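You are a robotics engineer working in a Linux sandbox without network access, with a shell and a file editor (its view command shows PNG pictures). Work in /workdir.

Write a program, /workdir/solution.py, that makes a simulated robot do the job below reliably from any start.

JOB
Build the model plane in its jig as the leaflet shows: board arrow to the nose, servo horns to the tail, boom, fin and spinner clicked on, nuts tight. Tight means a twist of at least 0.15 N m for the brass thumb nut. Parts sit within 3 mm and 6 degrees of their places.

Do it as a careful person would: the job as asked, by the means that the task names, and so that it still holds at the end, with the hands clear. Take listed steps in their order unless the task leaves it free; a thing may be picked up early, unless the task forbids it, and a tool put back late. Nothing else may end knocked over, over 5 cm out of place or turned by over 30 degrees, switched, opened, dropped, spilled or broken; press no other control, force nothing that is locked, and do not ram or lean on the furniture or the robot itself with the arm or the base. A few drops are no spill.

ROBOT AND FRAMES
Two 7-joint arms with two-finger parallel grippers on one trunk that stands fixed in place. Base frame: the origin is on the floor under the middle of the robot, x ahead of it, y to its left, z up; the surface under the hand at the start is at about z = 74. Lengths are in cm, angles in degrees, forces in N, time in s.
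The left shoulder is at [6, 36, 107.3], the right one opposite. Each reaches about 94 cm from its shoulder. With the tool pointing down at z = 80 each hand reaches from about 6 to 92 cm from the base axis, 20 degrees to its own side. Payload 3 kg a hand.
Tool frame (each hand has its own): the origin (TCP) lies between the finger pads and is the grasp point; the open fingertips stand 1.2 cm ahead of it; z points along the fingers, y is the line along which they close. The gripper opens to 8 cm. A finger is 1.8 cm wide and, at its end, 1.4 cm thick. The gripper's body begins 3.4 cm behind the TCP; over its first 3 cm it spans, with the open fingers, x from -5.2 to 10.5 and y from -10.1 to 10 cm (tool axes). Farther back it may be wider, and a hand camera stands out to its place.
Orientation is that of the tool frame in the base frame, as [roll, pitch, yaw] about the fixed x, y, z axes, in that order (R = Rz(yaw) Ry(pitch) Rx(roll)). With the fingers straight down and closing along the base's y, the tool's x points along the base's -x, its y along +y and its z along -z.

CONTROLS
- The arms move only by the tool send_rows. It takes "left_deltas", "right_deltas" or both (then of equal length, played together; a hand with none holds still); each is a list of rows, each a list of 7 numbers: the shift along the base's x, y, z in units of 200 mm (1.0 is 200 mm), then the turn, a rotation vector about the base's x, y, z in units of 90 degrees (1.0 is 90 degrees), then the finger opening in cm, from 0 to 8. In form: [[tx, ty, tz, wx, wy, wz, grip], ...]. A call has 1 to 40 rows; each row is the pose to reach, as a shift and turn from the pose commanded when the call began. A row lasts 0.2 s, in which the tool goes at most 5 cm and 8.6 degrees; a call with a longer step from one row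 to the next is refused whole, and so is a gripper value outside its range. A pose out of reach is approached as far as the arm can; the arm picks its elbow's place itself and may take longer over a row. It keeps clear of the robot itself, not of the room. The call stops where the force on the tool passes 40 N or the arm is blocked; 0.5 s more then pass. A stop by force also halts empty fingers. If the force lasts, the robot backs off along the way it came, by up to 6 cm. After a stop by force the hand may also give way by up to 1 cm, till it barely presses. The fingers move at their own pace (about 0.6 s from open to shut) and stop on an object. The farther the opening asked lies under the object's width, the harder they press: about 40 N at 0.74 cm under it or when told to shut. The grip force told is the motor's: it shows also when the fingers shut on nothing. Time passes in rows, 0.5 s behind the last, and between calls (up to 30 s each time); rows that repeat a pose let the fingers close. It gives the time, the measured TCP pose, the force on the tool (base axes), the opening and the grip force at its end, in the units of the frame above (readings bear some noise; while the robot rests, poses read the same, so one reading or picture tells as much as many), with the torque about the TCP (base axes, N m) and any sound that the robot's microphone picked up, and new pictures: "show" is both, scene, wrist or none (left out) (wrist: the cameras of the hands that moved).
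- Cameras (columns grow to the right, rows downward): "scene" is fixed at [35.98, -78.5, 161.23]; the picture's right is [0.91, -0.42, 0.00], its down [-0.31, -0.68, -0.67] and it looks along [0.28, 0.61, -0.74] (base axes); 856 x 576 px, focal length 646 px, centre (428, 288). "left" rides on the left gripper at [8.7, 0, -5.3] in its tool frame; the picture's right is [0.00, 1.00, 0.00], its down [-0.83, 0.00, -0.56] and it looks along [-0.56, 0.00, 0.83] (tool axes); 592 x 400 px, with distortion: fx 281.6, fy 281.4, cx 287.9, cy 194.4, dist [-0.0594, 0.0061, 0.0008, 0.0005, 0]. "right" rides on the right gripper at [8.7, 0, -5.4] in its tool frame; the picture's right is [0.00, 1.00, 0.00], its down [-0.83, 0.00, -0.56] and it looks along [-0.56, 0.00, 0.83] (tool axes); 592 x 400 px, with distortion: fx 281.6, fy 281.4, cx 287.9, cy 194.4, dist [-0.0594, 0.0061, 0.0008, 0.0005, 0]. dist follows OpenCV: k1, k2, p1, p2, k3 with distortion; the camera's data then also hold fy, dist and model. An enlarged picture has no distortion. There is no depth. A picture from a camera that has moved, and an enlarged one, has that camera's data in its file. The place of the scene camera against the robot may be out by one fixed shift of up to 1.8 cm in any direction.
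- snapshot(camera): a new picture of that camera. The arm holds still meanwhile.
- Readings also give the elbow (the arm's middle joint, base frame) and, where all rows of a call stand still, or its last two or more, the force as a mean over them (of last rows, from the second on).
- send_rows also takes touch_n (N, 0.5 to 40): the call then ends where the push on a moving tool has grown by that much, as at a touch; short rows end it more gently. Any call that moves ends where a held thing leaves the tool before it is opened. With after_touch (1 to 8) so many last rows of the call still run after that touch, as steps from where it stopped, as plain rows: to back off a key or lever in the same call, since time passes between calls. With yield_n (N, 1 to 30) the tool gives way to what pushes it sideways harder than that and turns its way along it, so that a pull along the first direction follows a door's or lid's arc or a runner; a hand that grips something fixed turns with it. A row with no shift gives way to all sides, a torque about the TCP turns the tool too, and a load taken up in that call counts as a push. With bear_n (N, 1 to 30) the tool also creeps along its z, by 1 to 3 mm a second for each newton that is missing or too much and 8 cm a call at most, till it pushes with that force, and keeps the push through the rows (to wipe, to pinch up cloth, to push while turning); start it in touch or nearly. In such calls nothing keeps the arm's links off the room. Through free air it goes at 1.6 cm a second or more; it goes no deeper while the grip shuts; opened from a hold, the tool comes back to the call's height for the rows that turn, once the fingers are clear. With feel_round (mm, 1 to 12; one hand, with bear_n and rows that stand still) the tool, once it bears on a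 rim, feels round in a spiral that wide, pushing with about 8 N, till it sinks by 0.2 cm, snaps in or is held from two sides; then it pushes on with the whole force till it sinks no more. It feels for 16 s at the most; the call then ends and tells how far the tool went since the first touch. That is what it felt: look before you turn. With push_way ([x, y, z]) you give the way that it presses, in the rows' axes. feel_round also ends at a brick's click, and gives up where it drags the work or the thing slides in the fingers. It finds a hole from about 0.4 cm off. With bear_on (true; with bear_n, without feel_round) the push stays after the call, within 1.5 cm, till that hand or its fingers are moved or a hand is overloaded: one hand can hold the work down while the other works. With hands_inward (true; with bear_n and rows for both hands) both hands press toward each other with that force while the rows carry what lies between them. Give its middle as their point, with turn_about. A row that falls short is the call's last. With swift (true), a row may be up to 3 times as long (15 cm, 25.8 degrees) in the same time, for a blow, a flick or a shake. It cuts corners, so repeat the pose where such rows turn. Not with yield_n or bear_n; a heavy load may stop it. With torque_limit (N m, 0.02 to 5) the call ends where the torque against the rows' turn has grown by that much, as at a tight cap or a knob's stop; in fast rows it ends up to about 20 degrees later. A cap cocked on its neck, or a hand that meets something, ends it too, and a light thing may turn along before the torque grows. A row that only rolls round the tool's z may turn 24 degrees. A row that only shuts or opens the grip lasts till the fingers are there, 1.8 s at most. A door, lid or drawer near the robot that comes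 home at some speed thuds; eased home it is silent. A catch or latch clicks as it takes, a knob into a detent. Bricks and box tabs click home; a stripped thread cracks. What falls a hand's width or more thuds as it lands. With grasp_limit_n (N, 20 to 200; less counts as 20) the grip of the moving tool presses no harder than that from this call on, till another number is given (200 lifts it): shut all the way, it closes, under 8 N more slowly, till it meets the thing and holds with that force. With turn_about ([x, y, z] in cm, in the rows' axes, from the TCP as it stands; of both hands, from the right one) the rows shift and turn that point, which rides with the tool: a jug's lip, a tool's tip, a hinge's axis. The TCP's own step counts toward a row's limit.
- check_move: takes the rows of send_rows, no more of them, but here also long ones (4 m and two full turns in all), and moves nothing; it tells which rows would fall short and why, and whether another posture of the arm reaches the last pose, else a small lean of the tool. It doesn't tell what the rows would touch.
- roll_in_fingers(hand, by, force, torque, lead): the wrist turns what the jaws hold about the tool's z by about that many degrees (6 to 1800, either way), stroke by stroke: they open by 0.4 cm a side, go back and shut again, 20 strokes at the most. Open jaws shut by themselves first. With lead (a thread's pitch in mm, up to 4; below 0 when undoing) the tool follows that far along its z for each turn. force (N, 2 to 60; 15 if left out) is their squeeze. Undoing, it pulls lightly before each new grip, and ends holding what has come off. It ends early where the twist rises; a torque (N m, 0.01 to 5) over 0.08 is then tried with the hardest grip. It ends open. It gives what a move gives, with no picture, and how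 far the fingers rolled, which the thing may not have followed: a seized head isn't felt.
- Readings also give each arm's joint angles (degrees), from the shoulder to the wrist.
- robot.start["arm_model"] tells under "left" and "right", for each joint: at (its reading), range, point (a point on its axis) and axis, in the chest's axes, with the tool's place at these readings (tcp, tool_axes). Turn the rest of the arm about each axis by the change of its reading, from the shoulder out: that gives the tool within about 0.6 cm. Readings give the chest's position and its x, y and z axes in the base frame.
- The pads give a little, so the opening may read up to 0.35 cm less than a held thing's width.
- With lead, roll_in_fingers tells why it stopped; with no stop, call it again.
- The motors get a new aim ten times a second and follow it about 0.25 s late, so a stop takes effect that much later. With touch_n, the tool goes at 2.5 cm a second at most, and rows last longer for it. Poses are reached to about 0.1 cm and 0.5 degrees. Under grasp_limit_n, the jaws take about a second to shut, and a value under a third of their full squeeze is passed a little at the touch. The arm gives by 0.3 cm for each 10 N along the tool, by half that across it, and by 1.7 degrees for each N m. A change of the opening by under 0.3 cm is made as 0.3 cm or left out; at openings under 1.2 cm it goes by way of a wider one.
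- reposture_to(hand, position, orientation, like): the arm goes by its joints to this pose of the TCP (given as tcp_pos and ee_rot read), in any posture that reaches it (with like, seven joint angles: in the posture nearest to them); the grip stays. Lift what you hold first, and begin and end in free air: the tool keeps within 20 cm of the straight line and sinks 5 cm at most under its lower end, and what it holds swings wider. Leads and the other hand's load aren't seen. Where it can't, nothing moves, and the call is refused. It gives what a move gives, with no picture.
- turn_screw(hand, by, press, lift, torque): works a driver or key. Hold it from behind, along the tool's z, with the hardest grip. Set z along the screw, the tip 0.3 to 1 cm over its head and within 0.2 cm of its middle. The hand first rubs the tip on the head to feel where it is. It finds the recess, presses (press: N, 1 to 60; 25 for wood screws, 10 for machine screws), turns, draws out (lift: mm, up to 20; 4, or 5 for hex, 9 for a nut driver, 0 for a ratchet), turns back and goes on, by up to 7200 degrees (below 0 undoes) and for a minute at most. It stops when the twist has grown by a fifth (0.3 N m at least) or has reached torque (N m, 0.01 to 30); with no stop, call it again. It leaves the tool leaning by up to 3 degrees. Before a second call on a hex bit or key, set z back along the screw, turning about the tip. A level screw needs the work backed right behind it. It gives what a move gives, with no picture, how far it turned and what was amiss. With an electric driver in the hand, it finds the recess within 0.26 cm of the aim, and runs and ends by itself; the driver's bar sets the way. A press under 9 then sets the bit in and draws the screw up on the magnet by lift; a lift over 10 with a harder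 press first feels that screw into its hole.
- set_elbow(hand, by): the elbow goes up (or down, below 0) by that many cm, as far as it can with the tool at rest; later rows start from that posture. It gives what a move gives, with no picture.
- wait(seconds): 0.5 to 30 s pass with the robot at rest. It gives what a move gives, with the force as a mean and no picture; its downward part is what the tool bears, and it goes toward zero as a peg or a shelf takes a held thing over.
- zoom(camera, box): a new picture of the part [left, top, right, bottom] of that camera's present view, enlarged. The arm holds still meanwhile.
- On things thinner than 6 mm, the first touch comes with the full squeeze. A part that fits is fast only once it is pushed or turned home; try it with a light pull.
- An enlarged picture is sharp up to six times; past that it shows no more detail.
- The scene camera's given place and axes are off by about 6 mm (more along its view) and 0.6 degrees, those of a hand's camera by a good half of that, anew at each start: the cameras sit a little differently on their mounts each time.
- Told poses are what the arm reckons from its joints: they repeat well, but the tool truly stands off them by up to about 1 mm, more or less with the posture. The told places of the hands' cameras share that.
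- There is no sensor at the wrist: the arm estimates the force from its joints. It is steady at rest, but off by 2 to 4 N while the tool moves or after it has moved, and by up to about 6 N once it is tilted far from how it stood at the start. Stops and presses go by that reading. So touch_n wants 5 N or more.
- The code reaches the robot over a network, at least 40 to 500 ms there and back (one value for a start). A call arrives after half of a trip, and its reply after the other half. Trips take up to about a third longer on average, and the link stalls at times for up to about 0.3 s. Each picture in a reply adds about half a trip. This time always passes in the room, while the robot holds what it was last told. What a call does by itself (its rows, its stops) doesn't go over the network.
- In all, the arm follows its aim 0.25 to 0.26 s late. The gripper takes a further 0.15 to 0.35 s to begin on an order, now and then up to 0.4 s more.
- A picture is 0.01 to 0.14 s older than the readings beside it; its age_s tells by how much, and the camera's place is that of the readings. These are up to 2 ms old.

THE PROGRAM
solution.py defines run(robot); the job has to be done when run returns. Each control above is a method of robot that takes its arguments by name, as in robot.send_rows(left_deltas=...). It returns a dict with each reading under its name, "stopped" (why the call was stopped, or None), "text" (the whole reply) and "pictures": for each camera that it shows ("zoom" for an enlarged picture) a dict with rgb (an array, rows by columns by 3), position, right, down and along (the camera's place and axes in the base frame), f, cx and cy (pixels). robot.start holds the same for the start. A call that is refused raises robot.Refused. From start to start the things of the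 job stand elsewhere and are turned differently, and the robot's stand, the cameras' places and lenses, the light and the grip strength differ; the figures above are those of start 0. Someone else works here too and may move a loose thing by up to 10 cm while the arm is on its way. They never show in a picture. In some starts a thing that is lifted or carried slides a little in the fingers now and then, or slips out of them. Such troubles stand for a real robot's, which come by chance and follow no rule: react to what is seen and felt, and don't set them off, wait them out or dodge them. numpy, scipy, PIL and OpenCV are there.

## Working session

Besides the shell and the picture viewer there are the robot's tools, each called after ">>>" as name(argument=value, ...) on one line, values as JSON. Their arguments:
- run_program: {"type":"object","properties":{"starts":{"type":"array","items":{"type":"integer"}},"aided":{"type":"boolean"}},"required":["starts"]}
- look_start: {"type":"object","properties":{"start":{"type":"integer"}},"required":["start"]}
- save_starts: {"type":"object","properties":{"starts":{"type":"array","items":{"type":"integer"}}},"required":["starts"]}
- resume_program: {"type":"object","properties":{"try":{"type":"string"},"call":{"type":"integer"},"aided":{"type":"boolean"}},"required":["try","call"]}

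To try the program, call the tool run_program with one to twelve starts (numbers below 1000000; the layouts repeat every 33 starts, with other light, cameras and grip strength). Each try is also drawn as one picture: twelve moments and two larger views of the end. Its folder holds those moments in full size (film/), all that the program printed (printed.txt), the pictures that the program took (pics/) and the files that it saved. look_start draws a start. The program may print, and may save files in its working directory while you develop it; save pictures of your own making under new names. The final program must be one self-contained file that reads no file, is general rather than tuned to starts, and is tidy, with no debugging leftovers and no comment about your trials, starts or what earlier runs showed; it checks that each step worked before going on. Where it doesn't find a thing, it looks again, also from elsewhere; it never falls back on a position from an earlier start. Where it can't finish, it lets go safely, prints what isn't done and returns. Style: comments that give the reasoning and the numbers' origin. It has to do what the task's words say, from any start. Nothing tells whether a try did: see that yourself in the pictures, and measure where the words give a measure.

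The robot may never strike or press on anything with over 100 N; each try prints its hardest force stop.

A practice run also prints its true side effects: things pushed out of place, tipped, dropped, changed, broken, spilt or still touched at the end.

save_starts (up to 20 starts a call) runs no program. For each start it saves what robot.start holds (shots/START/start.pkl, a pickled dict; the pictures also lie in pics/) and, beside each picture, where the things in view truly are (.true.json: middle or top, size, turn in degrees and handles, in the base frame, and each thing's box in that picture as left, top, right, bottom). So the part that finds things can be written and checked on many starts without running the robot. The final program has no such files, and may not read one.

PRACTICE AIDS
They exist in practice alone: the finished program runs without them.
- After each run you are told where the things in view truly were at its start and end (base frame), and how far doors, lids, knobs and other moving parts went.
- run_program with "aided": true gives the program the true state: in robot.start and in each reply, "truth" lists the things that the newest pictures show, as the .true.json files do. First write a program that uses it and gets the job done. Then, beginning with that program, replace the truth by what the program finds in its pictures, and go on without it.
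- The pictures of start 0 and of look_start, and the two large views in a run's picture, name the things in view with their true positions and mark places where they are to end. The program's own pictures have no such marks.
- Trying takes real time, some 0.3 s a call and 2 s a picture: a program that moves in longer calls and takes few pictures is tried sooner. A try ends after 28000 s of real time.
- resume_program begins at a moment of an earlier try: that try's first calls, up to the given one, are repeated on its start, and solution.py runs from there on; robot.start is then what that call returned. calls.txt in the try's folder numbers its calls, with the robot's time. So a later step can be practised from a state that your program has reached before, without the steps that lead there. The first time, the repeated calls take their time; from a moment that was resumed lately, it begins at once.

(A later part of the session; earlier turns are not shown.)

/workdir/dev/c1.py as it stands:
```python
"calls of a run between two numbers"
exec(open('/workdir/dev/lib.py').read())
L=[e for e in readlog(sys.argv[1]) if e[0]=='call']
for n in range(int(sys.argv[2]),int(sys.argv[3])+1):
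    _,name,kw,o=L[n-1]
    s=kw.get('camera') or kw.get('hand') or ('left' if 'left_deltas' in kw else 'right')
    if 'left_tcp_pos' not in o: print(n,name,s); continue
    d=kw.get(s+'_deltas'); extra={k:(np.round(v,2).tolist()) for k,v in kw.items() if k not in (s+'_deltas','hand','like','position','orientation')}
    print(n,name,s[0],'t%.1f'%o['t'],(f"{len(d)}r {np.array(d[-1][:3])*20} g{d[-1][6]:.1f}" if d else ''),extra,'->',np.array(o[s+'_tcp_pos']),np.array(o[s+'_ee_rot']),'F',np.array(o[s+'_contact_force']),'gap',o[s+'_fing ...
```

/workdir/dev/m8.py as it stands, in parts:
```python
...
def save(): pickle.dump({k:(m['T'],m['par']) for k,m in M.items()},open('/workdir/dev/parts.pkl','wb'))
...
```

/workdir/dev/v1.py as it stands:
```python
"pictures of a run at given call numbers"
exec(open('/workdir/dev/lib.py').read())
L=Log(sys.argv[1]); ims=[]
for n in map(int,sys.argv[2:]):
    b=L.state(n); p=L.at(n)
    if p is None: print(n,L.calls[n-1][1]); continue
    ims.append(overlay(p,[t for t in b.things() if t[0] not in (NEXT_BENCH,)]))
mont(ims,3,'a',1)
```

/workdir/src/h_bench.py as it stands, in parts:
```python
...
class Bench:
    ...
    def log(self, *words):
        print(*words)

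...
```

>>> run_program(starts=[99,102,103,106,87,88])

```text
start 99: the program ran to its end; ended at 1917 s after 1021 calls; force stops 0; side effects: none; picture: runs/036_start99/film.png
truly, at the start (base frame, cm): yellow battery middle [73.1, 44.2, 75.1], turned 67.0 degrees; purple receiver middle [49.3, 9.9, 74.9], turned 133.0 degrees; tail servo middle [44.5, 18.1, 75.8], turned 86.0 degrees; tail servo middle [56.6, 8.2, 75.8], turned -89.0 degrees; blue spacer middle [41.4, 38.0, 74.6], turned 119.0 degrees; blue spacer middle [55.4, 16.9, 74.6], turned -92.0 degrees; blue spacer middle [62.1, 27.9, 74.6], turned -93.0 degrees; blue spacer middle [76.4, 3.4, 74.6], turned 18.0 degrees; controller board middle [71.4, -16.9, 74.5], turned 46.0 degrees; cardboard tailplane middle [51.5, 30.3, 74.6], turned -92.0 degrees; green-tipped wing middle [60.5, -47.7, 75.5], turned 29.0 degrees; red-tipped wing middle [79.5, -40.8, 75.5], turned -157.0 degrees; wing bridge middle [82.0, -24.0, 74.4], turned 7.0 degrees; red motor middle [47.4, -1.9, 76.7], turned 107.0 degrees; small propeller middle [85.0, 30.2, 74.5], turned -151.0 degrees; tail boom middle [67.9, 11.5, 75.9], turned -88.0 degrees
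truly, at the end (base frame, cm): yellow battery middle [62.0, -17.7, 82.0], turned 90.0 degrees; purple receiver middle [62.0, 2.0, 81.8], turned 90.0 degrees; tail servo middle [63.7, -2.4, 82.7], turned -90.0 degrees; tail servo middle [60.3, -2.3, 82.7], turned -90.0 degrees; blue spacer middle [63.8, -10.3, 81.5], turned 107.0 degrees; controller board middle [62.0, -8.5, 82.7], turned -90.0 degrees; cardboard tailplane middle [62.1, 20.4, 83.4], turned -90.0 degrees; green-tipped wing middle [50.2, -9.5, 82.9], turned -91.0 degrees; red-tipped wing middle [73.8, -9.5, 82.9], turned -90.0 degrees; wing bridge middle [62.1, -12.4, 84.8], turned -90.0 degrees; red motor middle [62.1, -24.3, 82.8], turned -90.0 degrees; small propeller middle [62.1, -25.4, 82.7], turned 5.0 degrees; tail boom middle [62.1, 13.6, 83.3], turned -90.0 degrees; cardboard fin middle [62.1, 20.7, 88.0], turned -92.0 degrees; brass thumb nut middle [56.5, -12.5, 85.8], turned -179.0 degrees; brass thumb nut middle [62.7, -18.0, 83.7], turned 4.0 degrees
battery: dropped on purpose
spacer: dropped on purpose
spacer: dropped on purpose
spacer: dropped on purpose
FAILED the spacer lies where no hand can take it
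tailplane: dropped on purpose
bridge: dropped on purpose
thumb nut: dropped on purpose
thumb nut: dropped on purpose
FAILED the thumb nut lies where no hand can take it
spinner: it has moved a little
The plane is built.
1021 calls, sim 1917 s, real 2244 s

start 102: the program ran to its end; ended at 5898 s after 2656 calls; force stops 0; side effects: none; picture: runs/036_start102/film.png
truly, at the start (base frame, cm): yellow battery middle [59.0, 50.6, 75.1], turned -63.0 degrees; purple receiver middle [45.3, 21.2, 74.9], turned -129.0 degrees; tail servo middle [68.1, 48.9, 75.8], turned -128.0 degrees; blue spacer middle [79.1, 35.6, 74.6], turned 164.0 degrees; blue spacer middle [75.2, 24.7, 74.6], turned 65.0 degrees; blue spacer middle [61.5, -19.6, 74.6], turned 111.0 degrees; controller board middle [65.0, -28.5, 74.5], turned -25.0 degrees; cardboard tailplane middle [60.1, 36.8, 74.6], turned 143.0 degrees; green-tipped wing middle [49.1, -29.0, 75.5], turned -100.0 degrees; red-tipped wing middle [80.8, -22.1, 75.5], turned 32.0 degrees; wing bridge middle [79.2, 19.8, 74.4], turned -1.0 degrees; red motor middle [49.5, 3.6, 76.7], turned -12.0 degrees; small propeller middle [81.2, 47.3, 74.5], turned -60.0 degrees; tail boom middle [92.4, 26.0, 75.0], turned -65.0 degrees; cardboard fin middle [64.2, -38.4, 74.6], turned 129.0 degrees; brass thumb nut middle [56.0, 10.2, 74.6], turned 11.0 degrees
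truly, at the end (base frame, cm): yellow battery middle [71.7, -13.5, 83.7], turned 109.0 degrees; purple receiver middle [67.6, 5.7, 82.1], turned -71.0 degrees; tail servo middle [66.7, 0.8, 83.2], turned -71.0 degrees; tail servo middle [69.9, 0.7, 83.4], turned -7.0 degrees; controller board middle [71.1, -4.2, 83.5], turned -72.0 degrees; cardboard tailplane middle [61.8, 23.2, 83.1], turned -71.0 degrees; green-tipped wing middle [57.3, -5.9, 80.0], turned -100.0 degrees; red-tipped wing middle [82.6, -1.5, 82.8], turned -72.0 degrees; wing bridge middle [56.4, -13.8, 76.2], turned -25.0 degrees; red motor middle [54.7, -29.3, 75.4], turned 140.0 degrees; small propeller middle [36.4, 2.6, 74.5], turned -140.0 degrees; tail boom middle [63.9, 16.8, 83.2], turned -71.0 degrees; cardboard fin middle [61.8, 23.7, 87.7], turned -71.0 degrees; brass thumb nut middle [74.2, -6.8, 82.4], turned 22.0 degrees; brass thumb nut middle [62.1, -3.3, 75.4], turned 65.0 degrees; white spinner middle [41.0, -13.4, 75.0], turned -3.0 degrees
servo: dropped on purpose
FAILED the servo lies where no hand can take it
receiver: dropped on purpose
battery: dropped on purpose
boom: stopped (right hand): the held thing left the tool; the commanded pose is now the measured one
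boom: it isn't where it was
boom: it has moved a little
FAILED the battery lies where no hand can take it
spacer: the hand touched something 1.6 cm early
spacer: the hand touched something 1.6 cm early
spacer: dropped on purpose
spacer: dropped on purpose
FAILED the spacer lies where no hand can take it
spinner: the hand touched something 0.5 cm early
boom: dropped on purpose
red-tipped wing: dropped on purpose
red-tipped wing: it doesn't show in its place
red-tipped wing: it doesn't show in its place
red-tipped wing: it has moved a little
red-tipped wing: it has moved a little
red-tipped wing: it isn't where it was
red-tipped wing: it has moved a little
red-tipped wing: it doesn't show in its place
red-tipped wing: it doesn't show in its place
red-tipped wing: the hand touched something 0.9 cm early
FAILED the red-tipped wing gave trouble time after time
green-tipped wing: it doesn't show in its place
green-tipped wing: it doesn't show in its place
green-tipped wing: it doesn't show in the fingers as it should
green-tipped wing: no free way for the right arm
bridge: dropped on purpose
thumb nut: it doesn't show in its place
thumb nut: it isn't where it was
FAILED the thumb nut lies where no hand can take it
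thumb nut: it doesn't show in its place
FAILED the thumb nut lies where no hand can take it
motor: it doesn't show in its place
motor: it doesn't show in its place
motor: it doesn't show in its place
motor: the jaws shut to 3.7 cm, not 2.8 cm
motor: it doesn't show in its place
motor: it doesn't show in its place
motor: it doesn't show in its place
motor: it doesn't show in its place
motor: it doesn't show in its place
motor: it doesn't show in its place
motor: it doesn't show in its place
motor: it doesn't show in its place
FAILED the motor gave trouble time after time
propeller: stopped (left hand): the held thing left the tool; the commanded pose is now the measured one
FAILED the propeller gave trouble time after time
spinner: it has moved a little
spinner: it has moved a little
spinner: it has moved a little
FAILED the spinner gave trouble time after time
The plane is built.
2656 calls, sim 5898 s, real 8861 s

start 103: the program ran to its end; ended at 4331 s after 2337 calls; force stops 10, the hardest at 44 N; side effects: none; picture: runs/036_start103/film.png
truly, at the start (base frame, cm): yellow battery middle [69.5, 43.2, 75.1], turned -130.0 degrees; purple receiver middle [79.2, 12.2, 74.9], turned -3.0 degrees; tail servo middle [47.9, 44.2, 75.8], turned -128.0 degrees; tail servo middle [50.4, 24.7, 75.8], turned 175.0 degrees; blue spacer middle [71.4, 6.8, 74.6], turned 73.0 degrees; blue spacer middle [55.3, 49.2, 74.6], turned -165.0 degrees; blue spacer middle [41.7, -1.7, 74.6], turned 50.0 degrees; blue spacer middle [78.3, 2.8, 74.6], turned -76.0 degrees; controller board middle [71.6, -45.5, 74.5], turned -74.0 degrees; cardboard tailplane middle [92.0, 39.3, 74.6], turned -3.0 degrees; green-tipped wing middle [45.8, -31.7, 75.5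], turned 52.0 degrees; red-tipped wing middle [65.8, -27.8, 75.5], turned 84.0 degrees; wing bridge middle [78.1, 25.8, 74.4], turned -23.0 degrees; red motor middle [42.4, -9.7, 76.7], turned 122.0 degrees; small propeller middle [56.8, 34.6, 74.5], turned -110.0 degrees; tail boom middle [71.0, 22.9, 75.9], turned -94.0 degrees
truly, at the end (base frame, cm): yellow battery middle [62.1, -7.6, 82.0], turned -90.0 degrees; purple receiver middle [62.0, 11.9, 81.8], turned -90.0 degrees; tail servo middle [63.7, 7.6, 82.7], turned -90.0 degrees; tail servo middle [60.3, 7.6, 82.7], turned -90.0 degrees; blue spacer middle [60.2, -0.3, 81.5], turned 119.0 degrees; blue spacer middle [63.8, 3.3, 81.5], turned 41.0 degrees; blue spacer middle [63.8, -0.3, 81.5], turned 98.0 degrees; controller board middle [58.8, -3.2, 83.2], turned -86.0 degrees; cardboard tailplane middle [62.0, 30.3, 83.4], turned -90.0 degrees; green-tipped wing middle [49.6, -1.4, 85.1], turned -75.0 degrees; red-tipped wing middle [73.8, 0.4, 82.9], turned -90.0 degrees; wing bridge middle [30.3, -50.0, 74.4], turned 90.0 degrees; red motor middle [62.1, -14.2, 82.8], turned 0.0 degrees; small propeller middle [62.1, -15.4, 82.7], turned 2.0 degrees; tail boom middle [62.0, 23.6, 83.3], turned -90.0 degrees; cardboard fin middle [61.9, 30.7, 88.0], turned -90.0 degrees
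dge: it doesn't go in
bridge: it doesn't go in
bridge: it doesn't go in
bridge: it doesn't go in
bridge: no free way for the left arm
bridge: it doesn't show in the fingers as it should
bridge: it doesn't show in the fingers as it should
bridge: it doesn't go in
bridge: stopped in row 28 (right hand): the held thing left the tool; the commanded pose is now the measured one
REFUSED reposture_to it found no way there; nothing moved
REFUSED reposture_to it found no way there; nothing moved
REFUSED reposture_to it found no way there; nothing moved
bridge: the right arm refused reposture_to: it found no way there; nothing moved
REFUSED reposture_to it found no way there; nothing moved
REFUSED reposture_to it found no way there; nothing moved
REFUSED reposture_to it found no way there; nothing moved
bridge: the right arm refused reposture_to: it found no way there; nothing moved
REFUSED reposture_to it found no way there; nothing moved
REFUSED reposture_to it found no way there; nothing moved
REFUSED reposture_to it found no way there; nothing moved
bridge: the right arm refused reposture_to: it found no way there; nothing moved
REFUSED reposture_to it found no way there; nothing moved
REFUSED reposture_to it found no way there; nothing moved
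REFUSED reposture_to it found no way there; nothing moved
bridge: the right arm refused reposture_to: it found no way there; nothing moved
bridge: it doesn't go in
bridge: no free way for the right arm
FAILED the bridge gave trouble time after time
thumb nut: dropped on purpose
thumb nut: it doesn't go in
thumb nut: it doesn't go in
thumb nut: it doesn't go in
thumb nut: it doesn't go in
thumb nut: it doesn't go in
thumb nut: it doesn't go in
thumb nut: it doesn't go in
thumb nut: it doesn't go in
thumb nut: it doesn't go in
thumb nut: it doesn't go in
thumb nut: it doesn't go in
thumb nut: it doesn't go in
thumb nut: stopped in row 5 (left hand): the held thing left the tool; the commanded pose is now the measured one
thumb nut: it doesn't go in
thumb nut: it isn't where it was
FAILED the thumb nut gave trouble time after time
thumb nut: dropped on purpose
thumb nut: stopped in row 2 (right hand): the held thing left the tool; the commanded pose is now the measured one
motor: stopped in row 4 (right hand): the held thing left the tool; the commanded pose is now the measured one
REFUSED reposture_to it found no way there; nothing moved
propeller: it has moved a little
The plane is built.
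2324 calls, sim 4331 s, real 4468 s

start 106: the program ran to its end; ended at 1720 s after 1003 calls; force stops 0; side effects: none; picture: runs/036_start106/film.png
truly, at the start (base frame, cm): yellow battery middle [61.6, 40.5, 75.1], turned -74.0 degrees; purple receiver middle [40.7, 22.6, 74.9], turned -87.0 degrees; tail servo middle [53.2, 19.2, 75.8], turned 159.0 degrees; tail servo middle [48.8, 41.5, 75.8], turned -9.0 degrees; blue spacer middle [51.3, 27.5, 74.6], turned -134.0 degrees; blue spacer middle [68.3, 29.4, 74.6], turned 30.0 degrees; blue spacer middle [46.5, 35.6, 74.6], turned 55.0 degrees; blue spacer middle [73.1, 9.6, 74.6], turned 146.0 degrees; controller board middle [39.1, -22.4, 74.5], turned -144.0 degrees; cardboard tailplane middle [77.3, 51.8, 74.6], turned 130.0 degrees; green-tipped wing middle [54.9, -25.5, 75.5], turned -96.0 degrees; red-tipped wing middle [46.4, -42.0, 75.5], turned -178.0 degrees; wing bridge middle [72.9, 28.6, 74.4], turned -1.0 degrees; red motor middle [47.2, -9.1, 76.7], turned 159.0 degrees; small propeller middle [80.0, 24.1, 74.5], turned -115.0 degrees; tail boom middle [75.1, -12.5, 75.0], turned 71.0 degrees
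truly, at the end (base frame, cm): yellow battery middle [62.0, -7.7, 82.0], turned -90.0 degrees; purple receiver middle [62.0, 11.9, 81.8], turned -90.0 degrees; tail servo middle [60.2, 7.6, 82.7], turned -89.0 degrees; tail servo middle [63.7, 7.6, 82.7], turned -90.0 degrees; blue spacer middle [60.2, -0.2, 81.5], turned -159.0 degrees; blue spacer middle [58.9, -4.8, 81.5], turned -101.0 degrees; controller board middle [62.0, 1.6, 82.7], turned -90.0 degrees; cardboard tailplane middle [62.0, 30.3, 83.4], turned -90.0 degrees; green-tipped wing middle [50.2, 0.5, 82.9], turned -90.0 degrees; red-tipped wing middle [73.7, 0.5, 82.9], turned -90.0 degrees; wing bridge middle [61.9, -2.4, 84.8], turned -90.0 degrees; red motor middle [62.0, -14.2, 82.8], turned -180.0 degrees; small propeller middle [62.0, -15.4, 82.7], turned -172.0 degrees; tail boom middle [61.9, 23.6, 83.3], turned -90.0 degrees; cardboard fin middle [61.9, 30.7, 88.0], turned -89.0 degrees; brass thumb nut middle [69.8, -6.9, 74.6], turned -21.0 degrees
servo: dropped on purpose
servo: it has moved a little
receiver: dropped on purpose
spacer: it isn't where it was
spacer: dropped on purpose
spacer: dropped on purpose
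spacer: dropped on purpose
REFUSED reposture_to it found no way there; nothing moved
REFUSED reposture_to it found no way there; nothing moved
REFUSED reposture_to it found no way there; nothing moved
boom: the left arm refused reposture_to: it found no way there; nothing moved
REFUSED reposture_to it found no way there; nothing moved
REFUSED reposture_to it found no way there; nothing moved
REFUSED reposture_to it found no way there; nothing moved
boom: the left arm refused reposture_to: it found no way there; nothing moved
REFUSED reposture_to it found no way there; nothing moved
REFUSED reposture_to it found no way there; nothing moved
REFUSED reposture_to it found no way there; nothing moved
boom: the left arm refused reposture_to: it found no way there; nothing moved
REFUSED reposture_to it found no way there; nothing moved
REFUSED reposture_to it found no way there; nothing moved
REFUSED reposture_to it found no way there; nothing moved
boom: the left arm refused reposture_to: it found no way there; nothing moved
FAILED the spacer lies where no hand can take it
bridge: dropped on purpose
thumb nut: dropped on purpose
FAILED the thumb nut lies where no hand can take it
thumb nut: dropped on purpose
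FAILED the thumb nut lies where no hand can take it
REFUSED reposture_to it found no way there; nothing moved
motor: dropped on purpose
REFUSED reposture_to it found no way there; nothing moved
spinner: it has moved a little
The plane is built.
989 calls, sim 1720 s, real 1706 s

start 87: the program ran to its end; ended at 2564 s after 1461 calls; force stops 1, the hardest at 40 N; side effects: none; picture: runs/036_start87/film.png
truly, at the start (base frame, cm): yellow battery middle [83.2, 35.3, 75.1], turned 121.0 degrees; purple receiver middle [64.8, 45.1, 74.9], turned -175.0 degrees; tail servo middle [65.0, 35.0, 75.8], turned 4.0 degrees; tail servo middle [45.7, 17.8, 75.8], turned 62.0 degrees; blue spacer middle [56.9, 1.7, 74.6], turned 99.0 degrees; blue spacer middle [47.7, 11.7, 74.6], turned -24.0 degrees; blue spacer middle [79.1, 25.6, 74.6], turned 143.0 degrees; blue spacer middle [56.0, 25.1, 74.6], turned -133.0 degrees; controller board middle [54.4, -39.9, 74.5], turned 125.0 degrees; cardboard tailplane middle [49.9, 42.4, 74.6], turned -59.0 degrees; green-tipped wing middle [44.8, -11.2, 75.5], turned -151.0 degrees; red-tipped wing middle [82.4, -15.4, 75.5], turned -8.0 degrees; wing bridge middle [78.3, 7.1, 74.4], turned 5.0 degrees; red motor middle [40.1, -26.8, 76.7], turned -164.0 degrees; small propeller middle [85.7, 12.7, 74.5], turned 94.0 degrees; tail boom middle [73.4, 25.5, 75.9], turned -90.0 degrees
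truly, at the end (base frame, cm): yellow battery middle [67.0, -12.6, 82.0], turned 90.0 degrees; purple receiver middle [67.0, 7.0, 81.8], turned 90.0 degrees; tail servo middle [68.7, 2.2, 83.1], turned -90.0 degrees; tail servo middle [64.5, 2.6, 82.7], turned -90.0 degrees; blue spacer middle [68.9, -5.3, 81.5], turned -70.0 degrees; controller board middle [67.0, -3.5, 82.7], turned -90.0 degrees; cardboard tailplane middle [67.1, 25.3, 83.4], turned -90.0 degrees; green-tipped wing middle [55.6, 1.3, 75.5], turned -85.0 degrees; red-tipped wing middle [78.9, -4.6, 82.9], turned -91.0 degrees; wing bridge middle [67.0, -7.5, 84.8], turned 89.0 degrees; red motor middle [67.1, -19.2, 82.8], turned 90.0 degrees; small propeller middle [67.1, -20.4, 82.7], turned -171.0 degrees; tail boom middle [67.0, 18.6, 83.3], turned -90.0 degrees; cardboard fin middle [67.0, 25.7, 88.0], turned -90.0 degrees; brass thumb nut middle [72.5, -7.5, 85.8], turned 118.0 degrees; brass thumb nut middle [63.1, -7.6, 85.8], turned -72.0 degrees
servo: dropped on purpose
REFUSED reposture_to it found no way there; nothing moved
boom: stopped (right hand): the held thing left the tool; the commanded pose is now the measured one
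boom: stopped (right hand): the held thing left the tool; the commanded pose is now the measured one
FAILED the servo lies where no hand can take it
receiver: dropped on purpose
spacer: dropped on purpose
boom: dropped on purpose
red-tipped wing: dropped on purpose
red-tipped wing: it has moved a little
red-tipped wing: it has moved a little
red-tipped wing: it doesn't show in its place
red-tipped wing: it doesn't show in its place
red-tipped wing: it doesn't show in its place
red-tipped wing: the hand touched something 1.6 cm early
red-tipped wing: it doesn't show in its place
red-tipped wing: it doesn't show in its place
red-tipped wing: it doesn't show in its place
red-tipped wing: it doesn't show in its place
red-tipped wing: it doesn't show in its place
FAILED the red-tipped wing gave trouble time after time
green-tipped wing: dropped on purpose
FAILED the green-tipped wing lies where no hand can take it
bridge: dropped on purpose
bridge: the hand touched something 0.7 cm early
bridge: the hand touched something 0.7 cm early
bridge: the hand touched something 0.7 cm early
bridge: the hand touched something 0.7 cm early
bridge: the hand touched something 0.7 cm early
bridge: the hand touched something 0.7 cm early
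bridge: it isn't where it was
bridge: it has moved a little
FAILED the bridge gave trouble time after time
thumb nut: it doesn't show in its place
FAILED the thumb nut lies where no hand can take it
The plane is built.
1460 calls, sim 2564 s, real 2621 s

start 88: the program ran to its end; ended at 1954 s after 910 calls; force stops 0; side effects: none; picture: runs/036_start88/film.png
truly, at the start (base frame, cm): yellow battery middle [70.7, 54.4, 75.1], turned 105.0 degrees; purple receiver middle [59.2, 3.9, 74.9], turned -120.0 degrees; tail servo middle [66.3, 46.1, 75.8], turned 149.0 degrees; tail servo middle [46.3, 43.3, 75.8], turned 21.0 degrees; blue spacer middle [57.4, 15.0, 74.6], turned -81.0 degrees; blue spacer middle [38.6, 16.7, 74.6], turned -59.0 degrees; blue spacer middle [54.1, 3.4, 74.6], turned -11.0 degrees; blue spacer middle [54.7, -17.8, 74.6], turned -39.0 degrees; controller board middle [64.4, -48.0, 74.5], turned 67.0 degrees; cardboard tailplane middle [41.7, 33.0, 74.6], turned -56.0 degrees; green-tipped wing middle [64.5, -34.5, 75.5], turned -68.0 degrees; red-tipped wing middle [79.6, -17.5, 75.5], turned -145.0 degrees; wing bridge middle [75.2, 18.2, 74.4], turned -1.0 degrees; red motor middle [52.2, -50.5, 76.7], turned -9.0 degrees; small propeller middle [82.8, 41.4, 74.5], turned -92.0 degrees; tail boom middle [86.4, 8.1, 75.9], turned -91.0 degrees
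truly, at the end (base frame, cm): yellow battery middle [67.0, -12.7, 82.0], turned -90.0 degrees; purple receiver middle [67.0, 6.9, 81.8], turned -90.0 degrees; tail servo middle [64.4, 2.6, 82.7], turned -90.0 degrees; tail servo middle [68.7, 2.6, 82.7], turned -91.0 degrees; blue spacer middle [68.7, -5.3, 81.5], turned -39.0 degrees; controller board middle [66.9, -3.5, 82.7], turned -90.0 degrees; cardboard tailplane middle [67.0, 25.3, 83.4], turned -90.0 degrees; green-tipped wing middle [55.1, -4.5, 82.9], turned -91.0 degrees; red-tipped wing middle [78.8, -4.6, 82.9], turned -90.0 degrees; wing bridge middle [67.0, -7.5, 84.8], turned 90.0 degrees; red motor middle [65.2, -13.8, 84.6], turned 100.0 degrees; small propeller middle [67.9, -11.1, 83.6], turned 172.0 degrees; tail boom middle [67.0, 18.6, 83.3], turned -90.0 degrees; brass thumb nut middle [72.5, -7.5, 85.8], turned 85.0 degrees; brass thumb nut middle [61.5, -7.5, 85.8], turned -53.0 degrees; white spinner middle [67.6, -13.8, 86.6], turned -170.0 degrees
servo: dropped on purpose
battery: dropped on purpose
spacer: dropped on purpose
board: dropped on purpose
tailplane: stopped (left hand): the held thing left the tool; the commanded pose is now the measured one
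red-tipped wing: dropped on purpose
bridge: stopped (right hand): the held thing left the tool; the commanded pose is now the measured one
thumb nut: stopped in row 2 (right hand): the held thing left the tool; the commanded pose is now the measured one
thumb nut: dropped on purpose
motor: it doesn't show in the fingers as it should
FAILED the motor lies where no hand can take it
propeller: dropped on purpose
FAILED the propeller lies where no hand can take it
The plane is built.
910 calls, sim 1954 s, real 1895 s
```

```bash
cd /workdir; cat > dev/lg2.sh <<'E'
#!/bin/bash
# compact log: run [from [to]]
awk -v a=${2:-0} -v b=${3:-99999} '$1>=a && $1<=b' runs/$1*/log.txt | grep -E "DROP|aloft|TROUBLE|FAILED|blocked| (mount|move|push|drag|stick|rake) |  seat" | sed -E 's/ +/ /g; s/([0-9]\.[0-9]{2})[0-9]+/\1/g; s/; the commanded.*//' | cut -c1-${W:-130}
E
chmod +x dev/lg2.sh; dev/lg2.sh 036_start88 | grep -v "seat" | awk '/DROP|aloft|TROUBLE|FAILED/{print; k=2; next} k>0{print; k--}' | grep -v "on purpose"; dev/lg2.sh 036_start88 0 130 | grep seat
```

```text
68 DROP servo [-5.79 1.68 11.12]
84 aloft servo 0.60 0.64/1499 [-5.81 1.65 6.74 -0.34 0.66 0.4 ] -0.11 -0.12
84 servo mount l c2.2 w1.3+0.2/0.2 -0>-0 h[-0. 0. 2.3]
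96 receiver move r c4.7 w2.2+0.6/0.7 +50>+50 h[ 0. -1.68 1.93]
151 DROP battery [ 3.01 -0.81 15.13]
168 aloft battery 0.76 0.78/1257 [ 4.65 -0.24 7.41 -1.03 11.26 175.64] None -0.01
168 battery mount r c1.4 w3.0+1.2/0.7 +21>+10 h[-0.69 0. 2.33]
186 spacer mount l c1.4 w1.2+1.2/0.2 +0>+0 h[0.3 0. 1.55]
202 DROP spacer [ 0.98 0.59 15.02]
218 aloft spacer 0.76 0.57/733 [ 0.75 0.52 6.86 0.12 0.09 -32.82] None 0.00
218 spacer mount r c1.9 w1.2+1.2/0.2 +10>+10 h[0.47 0. 1.67]
236 spacer mount r c1.6 w1.2+1.2/0.2 -10>-10 h[-0.29 0. 1.61]
336 DROP board [ 6.62 -0.88 14.94]
352 aloft board 0.75 0.71/2013 [ 6.76 -0.87 9.08 0.24 -0.15 -0.11] None 0.00
352 board mount r c1.8 w5.0+1.2/0.2 +0>+0 h[0. 0. 1.6]
371 red-tipped wing drag r c9.0 w4.8+0.6/0.6 +28>+28 h[0.61 0.59 3.07] by [ 1.55 -5.8 ]
476 TROUBLE stopped (left hand): the held thing left the tool
482 tailplane mount l c0.5 w1.6+1.2/0.7 -0>-0 h[0. 0. 1.65]
503 fin move l c0.0 w4.4+1.2/0.7 +4>+4 h[0. 0.45 0.62]
585 DROP red-tipped wing [ 5.87 -0.83 18.73]
600 aloft red-tipped wing 0.73 0.72/2204 [ 7.33 -0.4 10.23 -6.17 25.14 -23.94] None -0.03
600 red-tipped wing mount r c1.1 w1.8+1.2/0.7 -26>+0 h[0. 0. 3.2]
622 green-tipped wing mount r c0.8 w1.8+1.2/0.7 -0>+0 h[0. 0. 3.2]
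658 TROUBLE stopped (right hand): the held thing left the tool
663 bridge move r c0.5 w2.6+1.2/0.7 -0>-0 h[0. 0. 1.39]
680 bridge mount l c0.5 w2.6+1.2/0.7 +0>-0 h[ 0. -0. 1.39]
711 TROUBLE stopped in row 2 (right hand): the held thing left the tool
718 thumb nut move r c0.4 w2.4+1.2/0.7 +20>+20 h[-0.12 0. 1.61]
736 thumb nut mount r c0.0 w2.4+1.2/0.7 +0>+0 h[-0. 0. 1.45]
771 DROP thumb nut [ 4.02 5.52 14.66]
786 aloft thumb nut 0.68 0.57/1320 [ 4.06 5.52 11.75 0.41 -0.06 -88.36] 0.63 -0.14
786 thumb nut mount r c0.0 w2.4+0.7/0.7 +0>+0 h[-0. 0. 1.45]
800 motor mount r c1.7 w2.8+1.2/0.7 +50>-40 h[-0.33 0. 2.58]
815 TROUBLE it doesn't show in the fingers as it should
828 aloft motor 0.53 0.60/1652 [ 10.37 -3.8 8.8 -14.85 -46.98 -69.92] None 0.09
828 FAILED the motor lies where no hand can take it
828 propeller move l c0.5 w1.5+1.2/0.7 +0>-0 h[0. 0. 1.4]
848 propeller mount r c1.8 w1.5+1.2/0.7 +20>-30 h[-0.19 0. 1.62]
866 DROP propeller [ 7.28 1.98 15.47]
883 aloft propeller 0.71 0.78/1305 [ 7.6 0.95 9.05 -0.14 -0.02 -97.52] None -0.02
883 FAILED the propeller lies where no hand can take it
883 spinner mount r c0.5 w2.2+1.2/0.7 +27>-21 h[-0.52 0. 0.77]
56 seat 0.57/924 [-0.01 -0.04 -0.13] [-0.4 0.08 1.25]
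96 seat 0.64/847 [ 0.02 0.01 -0.07] [-0.1 1.01 -0.77]
```

```bash
cd /workdir && awk '$1>=800 && $1<=828' runs/036_start88/log.txt | cut -c1-200; python dev/c1.py 036_start88 806 819 | cut -c1-230; python dev/v1.py 036_start88 807 814 815 820 822 828
```

```text
800   base 0.74/302 [ 0.02  0.01 -0.01] [ 0.04 -0.03 -0.  ] [0.12 0.18 0.37]
800   seat 0.78/761 [ 0.08 -0.03  0.12] [-0.36 -0.35  0.16]
800 motor mount r c1.7 w2.8+1.2/0.7 +50>-40 h[-0.33  0.    2.58]
804   sight 0.80/589 [-0.03  0.03 -0.06] [-0.14 -0.   -0.  ]
807   sight 0.79/534 [-0.01  0.05 -0.05] [-0.03  0.01 -0.1 ]
808   shut gap 2.70 of 2.80 34.0
815   hold 0.34 0.32/498 [ 0.14 -0.    0.06] [-0.44  0.39 -1.72] [-0.84  0.09  0.82] [-0.36  5.05 -2.22]
815   TROUBLE it doesn't show in the fingers as it should
828   aloft motor 0.53 0.60/1652 [ 10.37  -3.8    8.8  -14.85 -46.98 -69.92] None 0.0971980169415474
828   pushes []
828   pushes []
828   FAILED the motor lies where no hand can take it
828 propeller move l c0.5 w1.5+1.2/0.7 +0>-0 h[0.  0.  1.4]
806 send_rows r t1746.5 8r [-0.34 -2.28 -1.92] g4.0 {'touch_n': 8} -> [ 52.35 -50.28  76.63] [180.  -50.1 -98.4] F [ 2.4 -1.8  0.8] gap 3.98  
807 zoom right
808 send_rows r t1748.5 2r [0. 0. 0.] g0.0 {'grasp_limit_n': 200} -> [ 52.35 -50.27  76.64] [179.9 -50.1 -98.4] F [ 2.6 -2.   1. ] gap 2.7  
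809 send_rows r t1749.9 2r [ 0.04 -0.    2.13] g0.0 {} -> [ 52.35 -50.26  78.78] [179.9 -50.1 -98.4] F [ 1.5 -2.1  0.8] gap 2.73  
810 reposture_to r t1751.3  {} -> [ 52.34 -50.25  90.04] [179.9 -50.1 -98.5] F [ 1.4 -2.3  0.8] gap 1.04  
811 reposture_to r t1755.0  {} -> [ 67.12 -19.25  90.07] [180.   40.  -90.2] F [ 1.3 -2.7 -3.4] gap 0.44  
812 reposture_to r t1756.1  {} -> [ 67.09 -19.32  88.51] [179.9  39.9 -90.3] F [ 2.5 -2.8 -3.6] gap 0.44  
813 send_rows r t1757.0 1r [ 0.   0.  -1.3] g0.0 {} -> [ 67.07 -19.28  87.25] [-180.    40.   -90.3] F [ 1.9 -3.3 -3.7] gap 0.44  
814 zoom right
815 zoom right
816 send_rows r t1759.6 1r [0. 0. 0.] g8.0 {} -> [ 67.05 -19.26  87.22] [179.9  39.9 -90.3] F [ 2.2 -3.1 -3.8] gap 8.01  
817 reposture_to r t1763.6  {} -> [ 63.08 -20.37  94.38] [-179.9  -12.8 -165.1] F [ 0.2 -2.3 -1.5] gap 8.01  
818 snapshot right
819 reposture_to r t1766.7  {} -> [ 67.48 -23.34  94.29] [179.9 -13.  -84.8] F [ 0.4 -1.  -1. ] gap 8.01  
```

View /workdir/view/a.png

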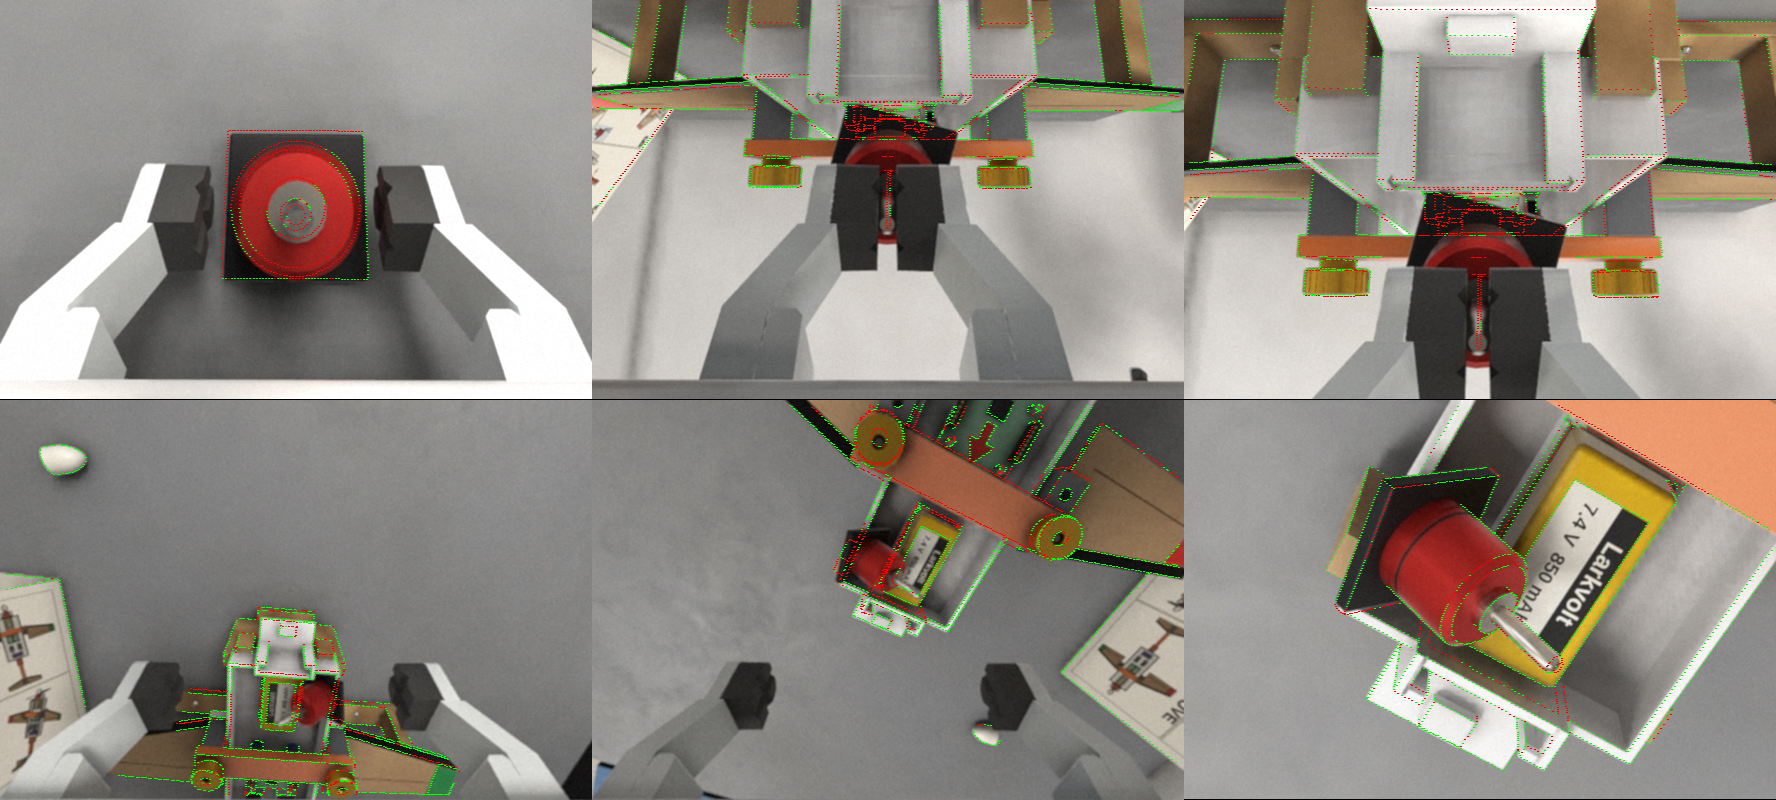

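```bash
cd /workdir && for r in 99 106 87; do echo == $r; W=120 dev/lg2.sh 036_start$r | grep -E "DROP|aloft|FAILED|TROUBLE" | grep -v -E "on purpose|refused" | head -48; done
```

```text
== 99
108 DROP battery [ 9.72 0.32 15.4 ]
123 aloft battery 0.80 0.81/483 [ 9.23 -0.01 9.02 -179.92 0.21 0.16] None -0.04
210 DROP spacer [ 4.76 -4.05 16.12]
226 aloft spacer 0.75 0.54/672 [ 4.32 -4.38 9.2 -0.28 -0.19 -75.26] None 0.06
260 DROP spacer [-1.56 1.62 11.85]
276 aloft spacer 0.74 0.68/636 [-1.73 1.75 6.87 -0.04 0.03 3.02] 0.02 -0.47
304 DROP spacer [ 0.69 2.12 15.2 ]
321 aloft spacer 0.77 0.63/727 [ 0.59 2.13 6.88 0.08 -0.15 168.8 ] None 0.03
385 FAILED the spacer lies where no hand can take it
540 DROP tailplane [-34.78 -4.86 16.15]
674 DROP bridge [ 7.74 -5.43 17.4 ]
705 aloft bridge 0.70 0.86/1347 [ 11.99 -11.73 -0.07 -0.04 0.5 7.82] None 0.04
730 aloft bridge 0.67 0.85/1278 [ 15.71 -12.85 -0.09 -0.04 0.67 13.95] None -0.37
765 DROP thumb nut [ 0.1 -1.07 18.85]
781 aloft thumb nut 0.73 0.60/1165 [ 0.51 -1.28 8.47 17.38 -4.62 153.06] None -0.27
838 DROP thumb nut [ 9.75 0.34 16.14]
853 aloft thumb nut 0.44 0.35/1211 [ 10.03 0.79 9.69 -3.55 34.3 -160.33] None 0.23
859 aloft thumb nut 0.42 0.00/0 [ 9.89 -0.06 8.16 166.96 25.38 57.02] None -0.26
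865 aloft thumb nut 0.36 0.00/0 [ 7.47 0.01 7.78 142.85 -21.22 -25.41] None -0.42
902 aloft thumb nut 0.59 0.53/197 [ 9.2 -0.17 7.47 180. 63.57 89.36] None -0.47
902 FAILED the thumb nut lies where no hand can take it
972 TROUBLE it has moved a little
== 106
67 DROP servo [ 0.07 6.99 12.81]
82 aloft servo 0.59 0.47/1770 [ -9.72 8.43 0.59 89.45 0.47 125.8 ] None -0.30
119 aloft servo 0.56 0.50/1873 [-14.98 14.29 0.61 89.41 -0.14 129.77] None 0.13
155 TROUBLE it has moved a little
186 DROP receiver [-10.36 -0.03 10.48]
202 aloft receiver 0.65 0.80/414 [-10.38 0.07 6.87 -0.35 0.04 -0.22] 0.01 -0.02
242 TROUBLE it isn't where it was
333 DROP spacer [-1.5 1.68 11.81]
349 aloft spacer 0.74 0.68/630 [-1.85 1.92 6.82 -0.18 0.53 6.85] -0.02 -0.40
375 DROP spacer [ 1.83 -1.81 11.67]
392 aloft spacer 0.72 0.65/573 [ 1.84 -1.76 6.85 0.15 0.18 5.55] -0.00 -0.43
421 DROP spacer [ 6.76 -4.13 14.85]
438 aloft spacer 0.74 0.63/557 [ 6.28 -3.68 7.41 180. 88.98 -101.22] None -0.05
485 FAILED the spacer lies where no hand can take it
716 DROP bridge [ 3.83 2.07 17.9 ]
731 aloft bridge 0.73 0.80/1354 [ 3.77 1.92 10.22 30.32 1.29 1.13] None -0.05
786 DROP thumb nut [ 2.49 1.08 19.29]
803 aloft thumb nut 0.65 0.61/1390 [ -0.51 0.85 9.6 -179.53 0.61 -16.25] None -0.13
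803 FAILED the thumb nut lies where no hand can take it
836 DROP thumb nut [ 8.4 7.59 15.58]
843 FAILED the thumb nut lies where no hand can take it
859 DROP motor [13.99 -2.45 18.04]
874 aloft motor 0.64 0.65/1720 [ 9.33 -1.94 9.12 1.91 0.17 -157.01] None -0.03
960 TROUBLE it has moved a little
== 87
64 DROP servo [-7.26 1.66 11.42]
80 aloft servo 0.59 0.61/1606 [-6.05 1.74 7.16 -0.8 17.08 -0.03] None -0.10
115 TROUBLE stopped (right hand): the held thing left the tool
131 TROUBLE stopped (right hand): the held thing left the tool
156 FAILED the servo lies where no hand can take it
169 DROP receiver [-10.35 0.03 10.43]
185 aloft receiver 0.60 0.66/386 [ -10.51 0.06 6.82 0.34 -1.05 -179.75] -0.03 -0.05
279 DROP spacer [ 1.83 -1.95 12.07]
295 aloft spacer 0.77 0.61/536 [ 1.86 -1.79 6.83 0.11 -0.48 9.55] -0.02 -0.45
433 DROP boom [-16.12 -3.14 13.29]
571 DROP red-tipped wing [ 2.82 5.61 15.37]
586 aloft red-tipped wing 0.60 0.59/2137 [ 3.01 5.32 11.15 -16.77 -20.14 8.4 ] None -0.58
591 TROUBLE it has moved a little
595 TROUBLE it has moved a little
615 TROUBLE it doesn't show in its place
629 aloft red-tipped wing 0.56 0.60/2205 [ 2.77 5.32 9.43 -3.4 2.02 -0.14] None -0.89
650 TROUBLE it doesn't show in its place
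664 aloft red-tipped wing 0.58 0.58/2145 [ 2.71 5.36 8.79 -0.19 1.92 -0.16] 1.46 -0.87
714 TROUBLE it doesn't show in its place
728 aloft red-tipped wing 0.59 0.58/2183 [ 2.75 5.61 9.03 -5.46 -1.24 -0.47] None -0.89
756 TROUBLE the hand touched something 1.6 cm early
778 TROUBLE it doesn't show in its place
792 aloft red-tipped wing 0.60 0.57/2170 [ 2.68 4.72 8.45 -6.33 0.77 0.63] None -0.64
813 TROUBLE it doesn't show in its place
827 aloft red-tipped wing 0.57 0.58/2208 [ 2.75 5.82 9.41 -0.69 -0.3 -0.2 ] None -0.84
848 TROUBLE it doesn't show in its place
862 aloft red-tipped wing 0.58 0.57/2211 [ 2.79 5.87 9.4 0.49 -0.26 -0.04] None -0.81
883 TROUBLE it doesn't show in its place
897 aloft red-tipped wing 0.58 0.58/2208 [ 2.74 5.68 9.56 -1.15 -0.22 -0.07] 2.23 -0.89
911 TROUBLE it doesn't show in its place
925 aloft red-tipped wing 0.57 0.58/2205 [ 2.8 5.79 9.46 -1.57 -0.07 0.03] None -0.84
947 FAILED the red-tipped wing gave trouble time after time
962 DROP green-tipped wing [ 2.78 -5.48 16.38]
979 aloft green-tipped wing 0.68 0.68/2128 [-3.12 -4.82 0.49 0.45 -5.11 5.27] None -0.08
1003 aloft green-tipped wing 0.73 0.71/2193 [-3.61 -4.87 -0.08 0.25 0.51 4.76] None 0.08
1003 FAILED the green-tipped wing lies where no hand can take it
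1018 DROP bridge [ 8.84 -3.36 15.75]
1033 aloft bridge 0.76 0.81/1431 [ 8.85 -3.13 10.07 0.75 0.12 178.99] None 0.84
1039 TROUBLE the hand touched something 0.7 cm early
1054 TROUBLE the hand touched something 0.7 cm early
1068 TROUBLE the hand touched something 0.7 cm early
1082 TROUBLE the hand touched something 0.7 cm early
1096 TROUBLE the hand touched something 0.7 cm early
1110 TROUBLE the hand touched something 0.7 cm early
1175 TROUBLE it isn't where it was
1189 aloft bridge 0.77 0.82/1325 [ 4.12 0.17 11.5 8.35 0.53 0.72] None -0.36
1244 TROUBLE it has moved a little
1266 FAILED the bridge gave trouble time after time
```

```bash
cd /workdir && awk '$1>=586 && $1<=716' runs/036_start87/log.txt | grep -v merit | cut -c1-210; python -c "
from PIL import Image
a=Image.open('runs/036_start88/film.png'); print(a.size); w,h=a.size
a.crop((0,int(h*0.55),w,h)).save('view/b.png')"
```

```text
586   aloft red-tipped wing 0.60 0.59/2137 [  3.01   5.32  11.15 -16.77 -20.14   8.4 ] None -0.5802929401397705
586 red-tipped wing mount l c2.7 w1.8+1.2/0.7 -34>-10 h[-0.3   0.    3.37]
591   sight 0.63/1076 [-0.09 -0.53 -0.08] [0.33 0.29 0.19]
591   TROUBLE it has moved a little
591 red-tipped wing mount l c2.4 w4.8+1.2/0.7 +21>-10 h[0.   0.1  2.26]
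595   sight 0.68/767 [0.16 0.5  0.04] [ 0.11  0.24 -0.4 ]
595   TROUBLE it has moved a little
595 red-tipped wing mount l c2.3 w4.8+1.2/0.7 +21>-10 h[0.   0.1  2.26]
598   sight 0.67/805 [ 0.04 -0.01  0.01] [ 0.01  0.09 -0.11]
602   sight 0.62/800 [ 0.18 -0.01  0.02] [ 0.51 -0.36  0.47]
603   shut gap 4.45 of 4.80 16.6
608   hold 0.58 0.55/810 [ 0.25  0.19 -0.15] [ 1.11 -1.1  -0.06] [-0.24  0.05  0.15] [ 0.71 -1.36 -0.66]
608   base 0.67/477 [-0.05  0.08  0.04] [ 0.21 -0.    0.04] [0.1  0.05 0.13]
610   in left 4.79 of 4.84 [-0.3  0.3  1.2] stopped in row 6 (left hand): the force on the tool changed  False
611   on left 2.10 [-0.42 -0.02 -2.06] [-0.89  0.3   4.89] False stops so far: 1, the hardest at 40 N / stopped in row 3 (left hand): it sank and bears again, or is held from two sides; the commanded pose is no
615   base 0.68/662 [-0.03  0.07  0.01] [ 0.19 -0.05 -0.02] [0.07 0.03 0.1 ]
615   seat 0.21/475 [-0.02  0.02 -0.82] [ 0.6  -0.3  -0.89]
615   TROUBLE it doesn't show in its place
629   aloft red-tipped wing 0.56 0.60/2205 [ 2.77  5.32  9.43 -3.4   2.02 -0.14] None -0.8935276652686298
629 red-tipped wing mount r c0.4 w4.8+1.2/0.7 +4>+0 h[0.   0.17 2.25]
633   sight 0.59/823 [ 0.1  -0.01 -0.06] [-0.25 -0.2   0.3 ]
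637   sight 0.62/713 [ 0.03 -0.05  0.06] [-0.26 -0.02 -0.28]
638   shut gap 4.52 of 4.80 20.1
643   hold 0.56 0.58/770 [-0.03  0.08 -0.02] [ 1.05 -0.34  0.64] [-0.03  0.08 -0.02] [ 1.06 -0.26  0.7 ]
643   base 0.65/535 [-0.06  0.    0.04] [ 0.2  -0.01  0.04] [0.07 0.05 0.16]
645   in left 2.04 of 4.84 [ 0.9 -3.4 -1. ] stopped in row 19 (right hand): the force on the tool change False
646   on left 1.45 [-0.05  0.02 -1.45] [ 1.82 -3.61  3.53] False stops so far: 1, the hardest at 40 N
650   base 0.67/614 [-0.07  0.01  0.04] [0.18 0.14 0.06] [0.06 0.05 0.12]
650   seat 0.30/580 [-0.13 -0.03 -0.29] [2.22 1.45 1.44]
650   TROUBLE it doesn't show in its place
664   aloft red-tipped wing 0.58 0.58/2145 [ 2.71  5.36  8.79 -0.19  1.92 -0.16] 1.4605726659616642 -0.8761554636061192
664 red-tipped wing mount r c0.8 w1.8+0.7/0.7 +0>+0 h[0.  0.  3.2]
668   sight 0.56/1034 [-0.13  0.1   0.05] [ 0.2  -0.04  0.37]
672   sight 0.50/1014 [0.05 0.02 0.02] [-0.18 -0.12 -0.22]
673   shut gap 1.79 of 1.80 18.7
674   press 8 [72.53 -6.22 85.66] [-0.5  -4.19  3.95] stops so far: 1, the hardest at 40 N
678   base 0.77/578 [-0.05 -0.    0.05] [-0.02 -0.08  0.  ] [0.04 0.08 0.13]
678   seat 0.56/934 [-0.14  0.07  0.88] [-0.18 -1.3  -0.32]
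678 red-tipped wing mount r c0.8 w1.8+0.7/0.7 +0>+0 h[0.  0.  3.2]
682   sight 0.56/1001 [0.02 0.14 0.  ] [ 0.05  0.1  -0.2 ]
686   sight 0.48/1014 [-0.    0.02  0.09] [-0.06  0.38  0.29]
687   shut gap 1.79 of 1.80 18.2
688   press 8 [72.62 -6.08 85.28] [-1.63 -3.47  5.68] stops so far: 1, the hardest at 40 N
692   base 0.76/594 [0.01 0.03 0.03] [-0.05 -0.02  0.01] [0.04 0.08 0.13]
692   seat 0.56/935 [-0.08  0.09  0.8 ] [-0.   -2.08 -0.62]
692 red-tipped wing mount r c0.8 w1.8+1.2/0.7 +0>+0 h[0.  0.  3.2]
697   sight 0.58/988 [-0.03  0.09 -0.06] [0.11 0.02 0.13]
701   sight 0.48/1017 [-0.    0.01  0.03] [-0.02  0.31  0.23]
702   shut gap 1.77 of 1.80 19.2
707   hold 0.49 0.55/904 [ 0.03 -0.11 -0.08] [0.41 0.97 0.26] [-0.02 -0.09  0.02] [0.9 2.5 0. ]
707   base 0.21/524 [0.07 0.29 0.1 ] [-0.29  0.03  0.01] [0.12 0.3  0.35]
709   in left 2.18 of 4.84 [ 1.2 -1.8 -1.9] stopped in row 19 (right hand): the force on the tool change False
710   on left 2.04 [-0.05 -0.12 -2.05] [ 2.15 -1.61  3.92] False stops so far: 1, the hardest at 40 N
714   base 0.30/555 [ 0.16 -0.05 -0.  ] [ 0.18  0.18 -0.26] [0.05 0.12 0.2 ]
714   seat 0.28/944 [ 0.03  0.05 -0.15] [-0.55  2.11  2.07]
714   TROUBLE it doesn't show in its place
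(1280, 1000)
```

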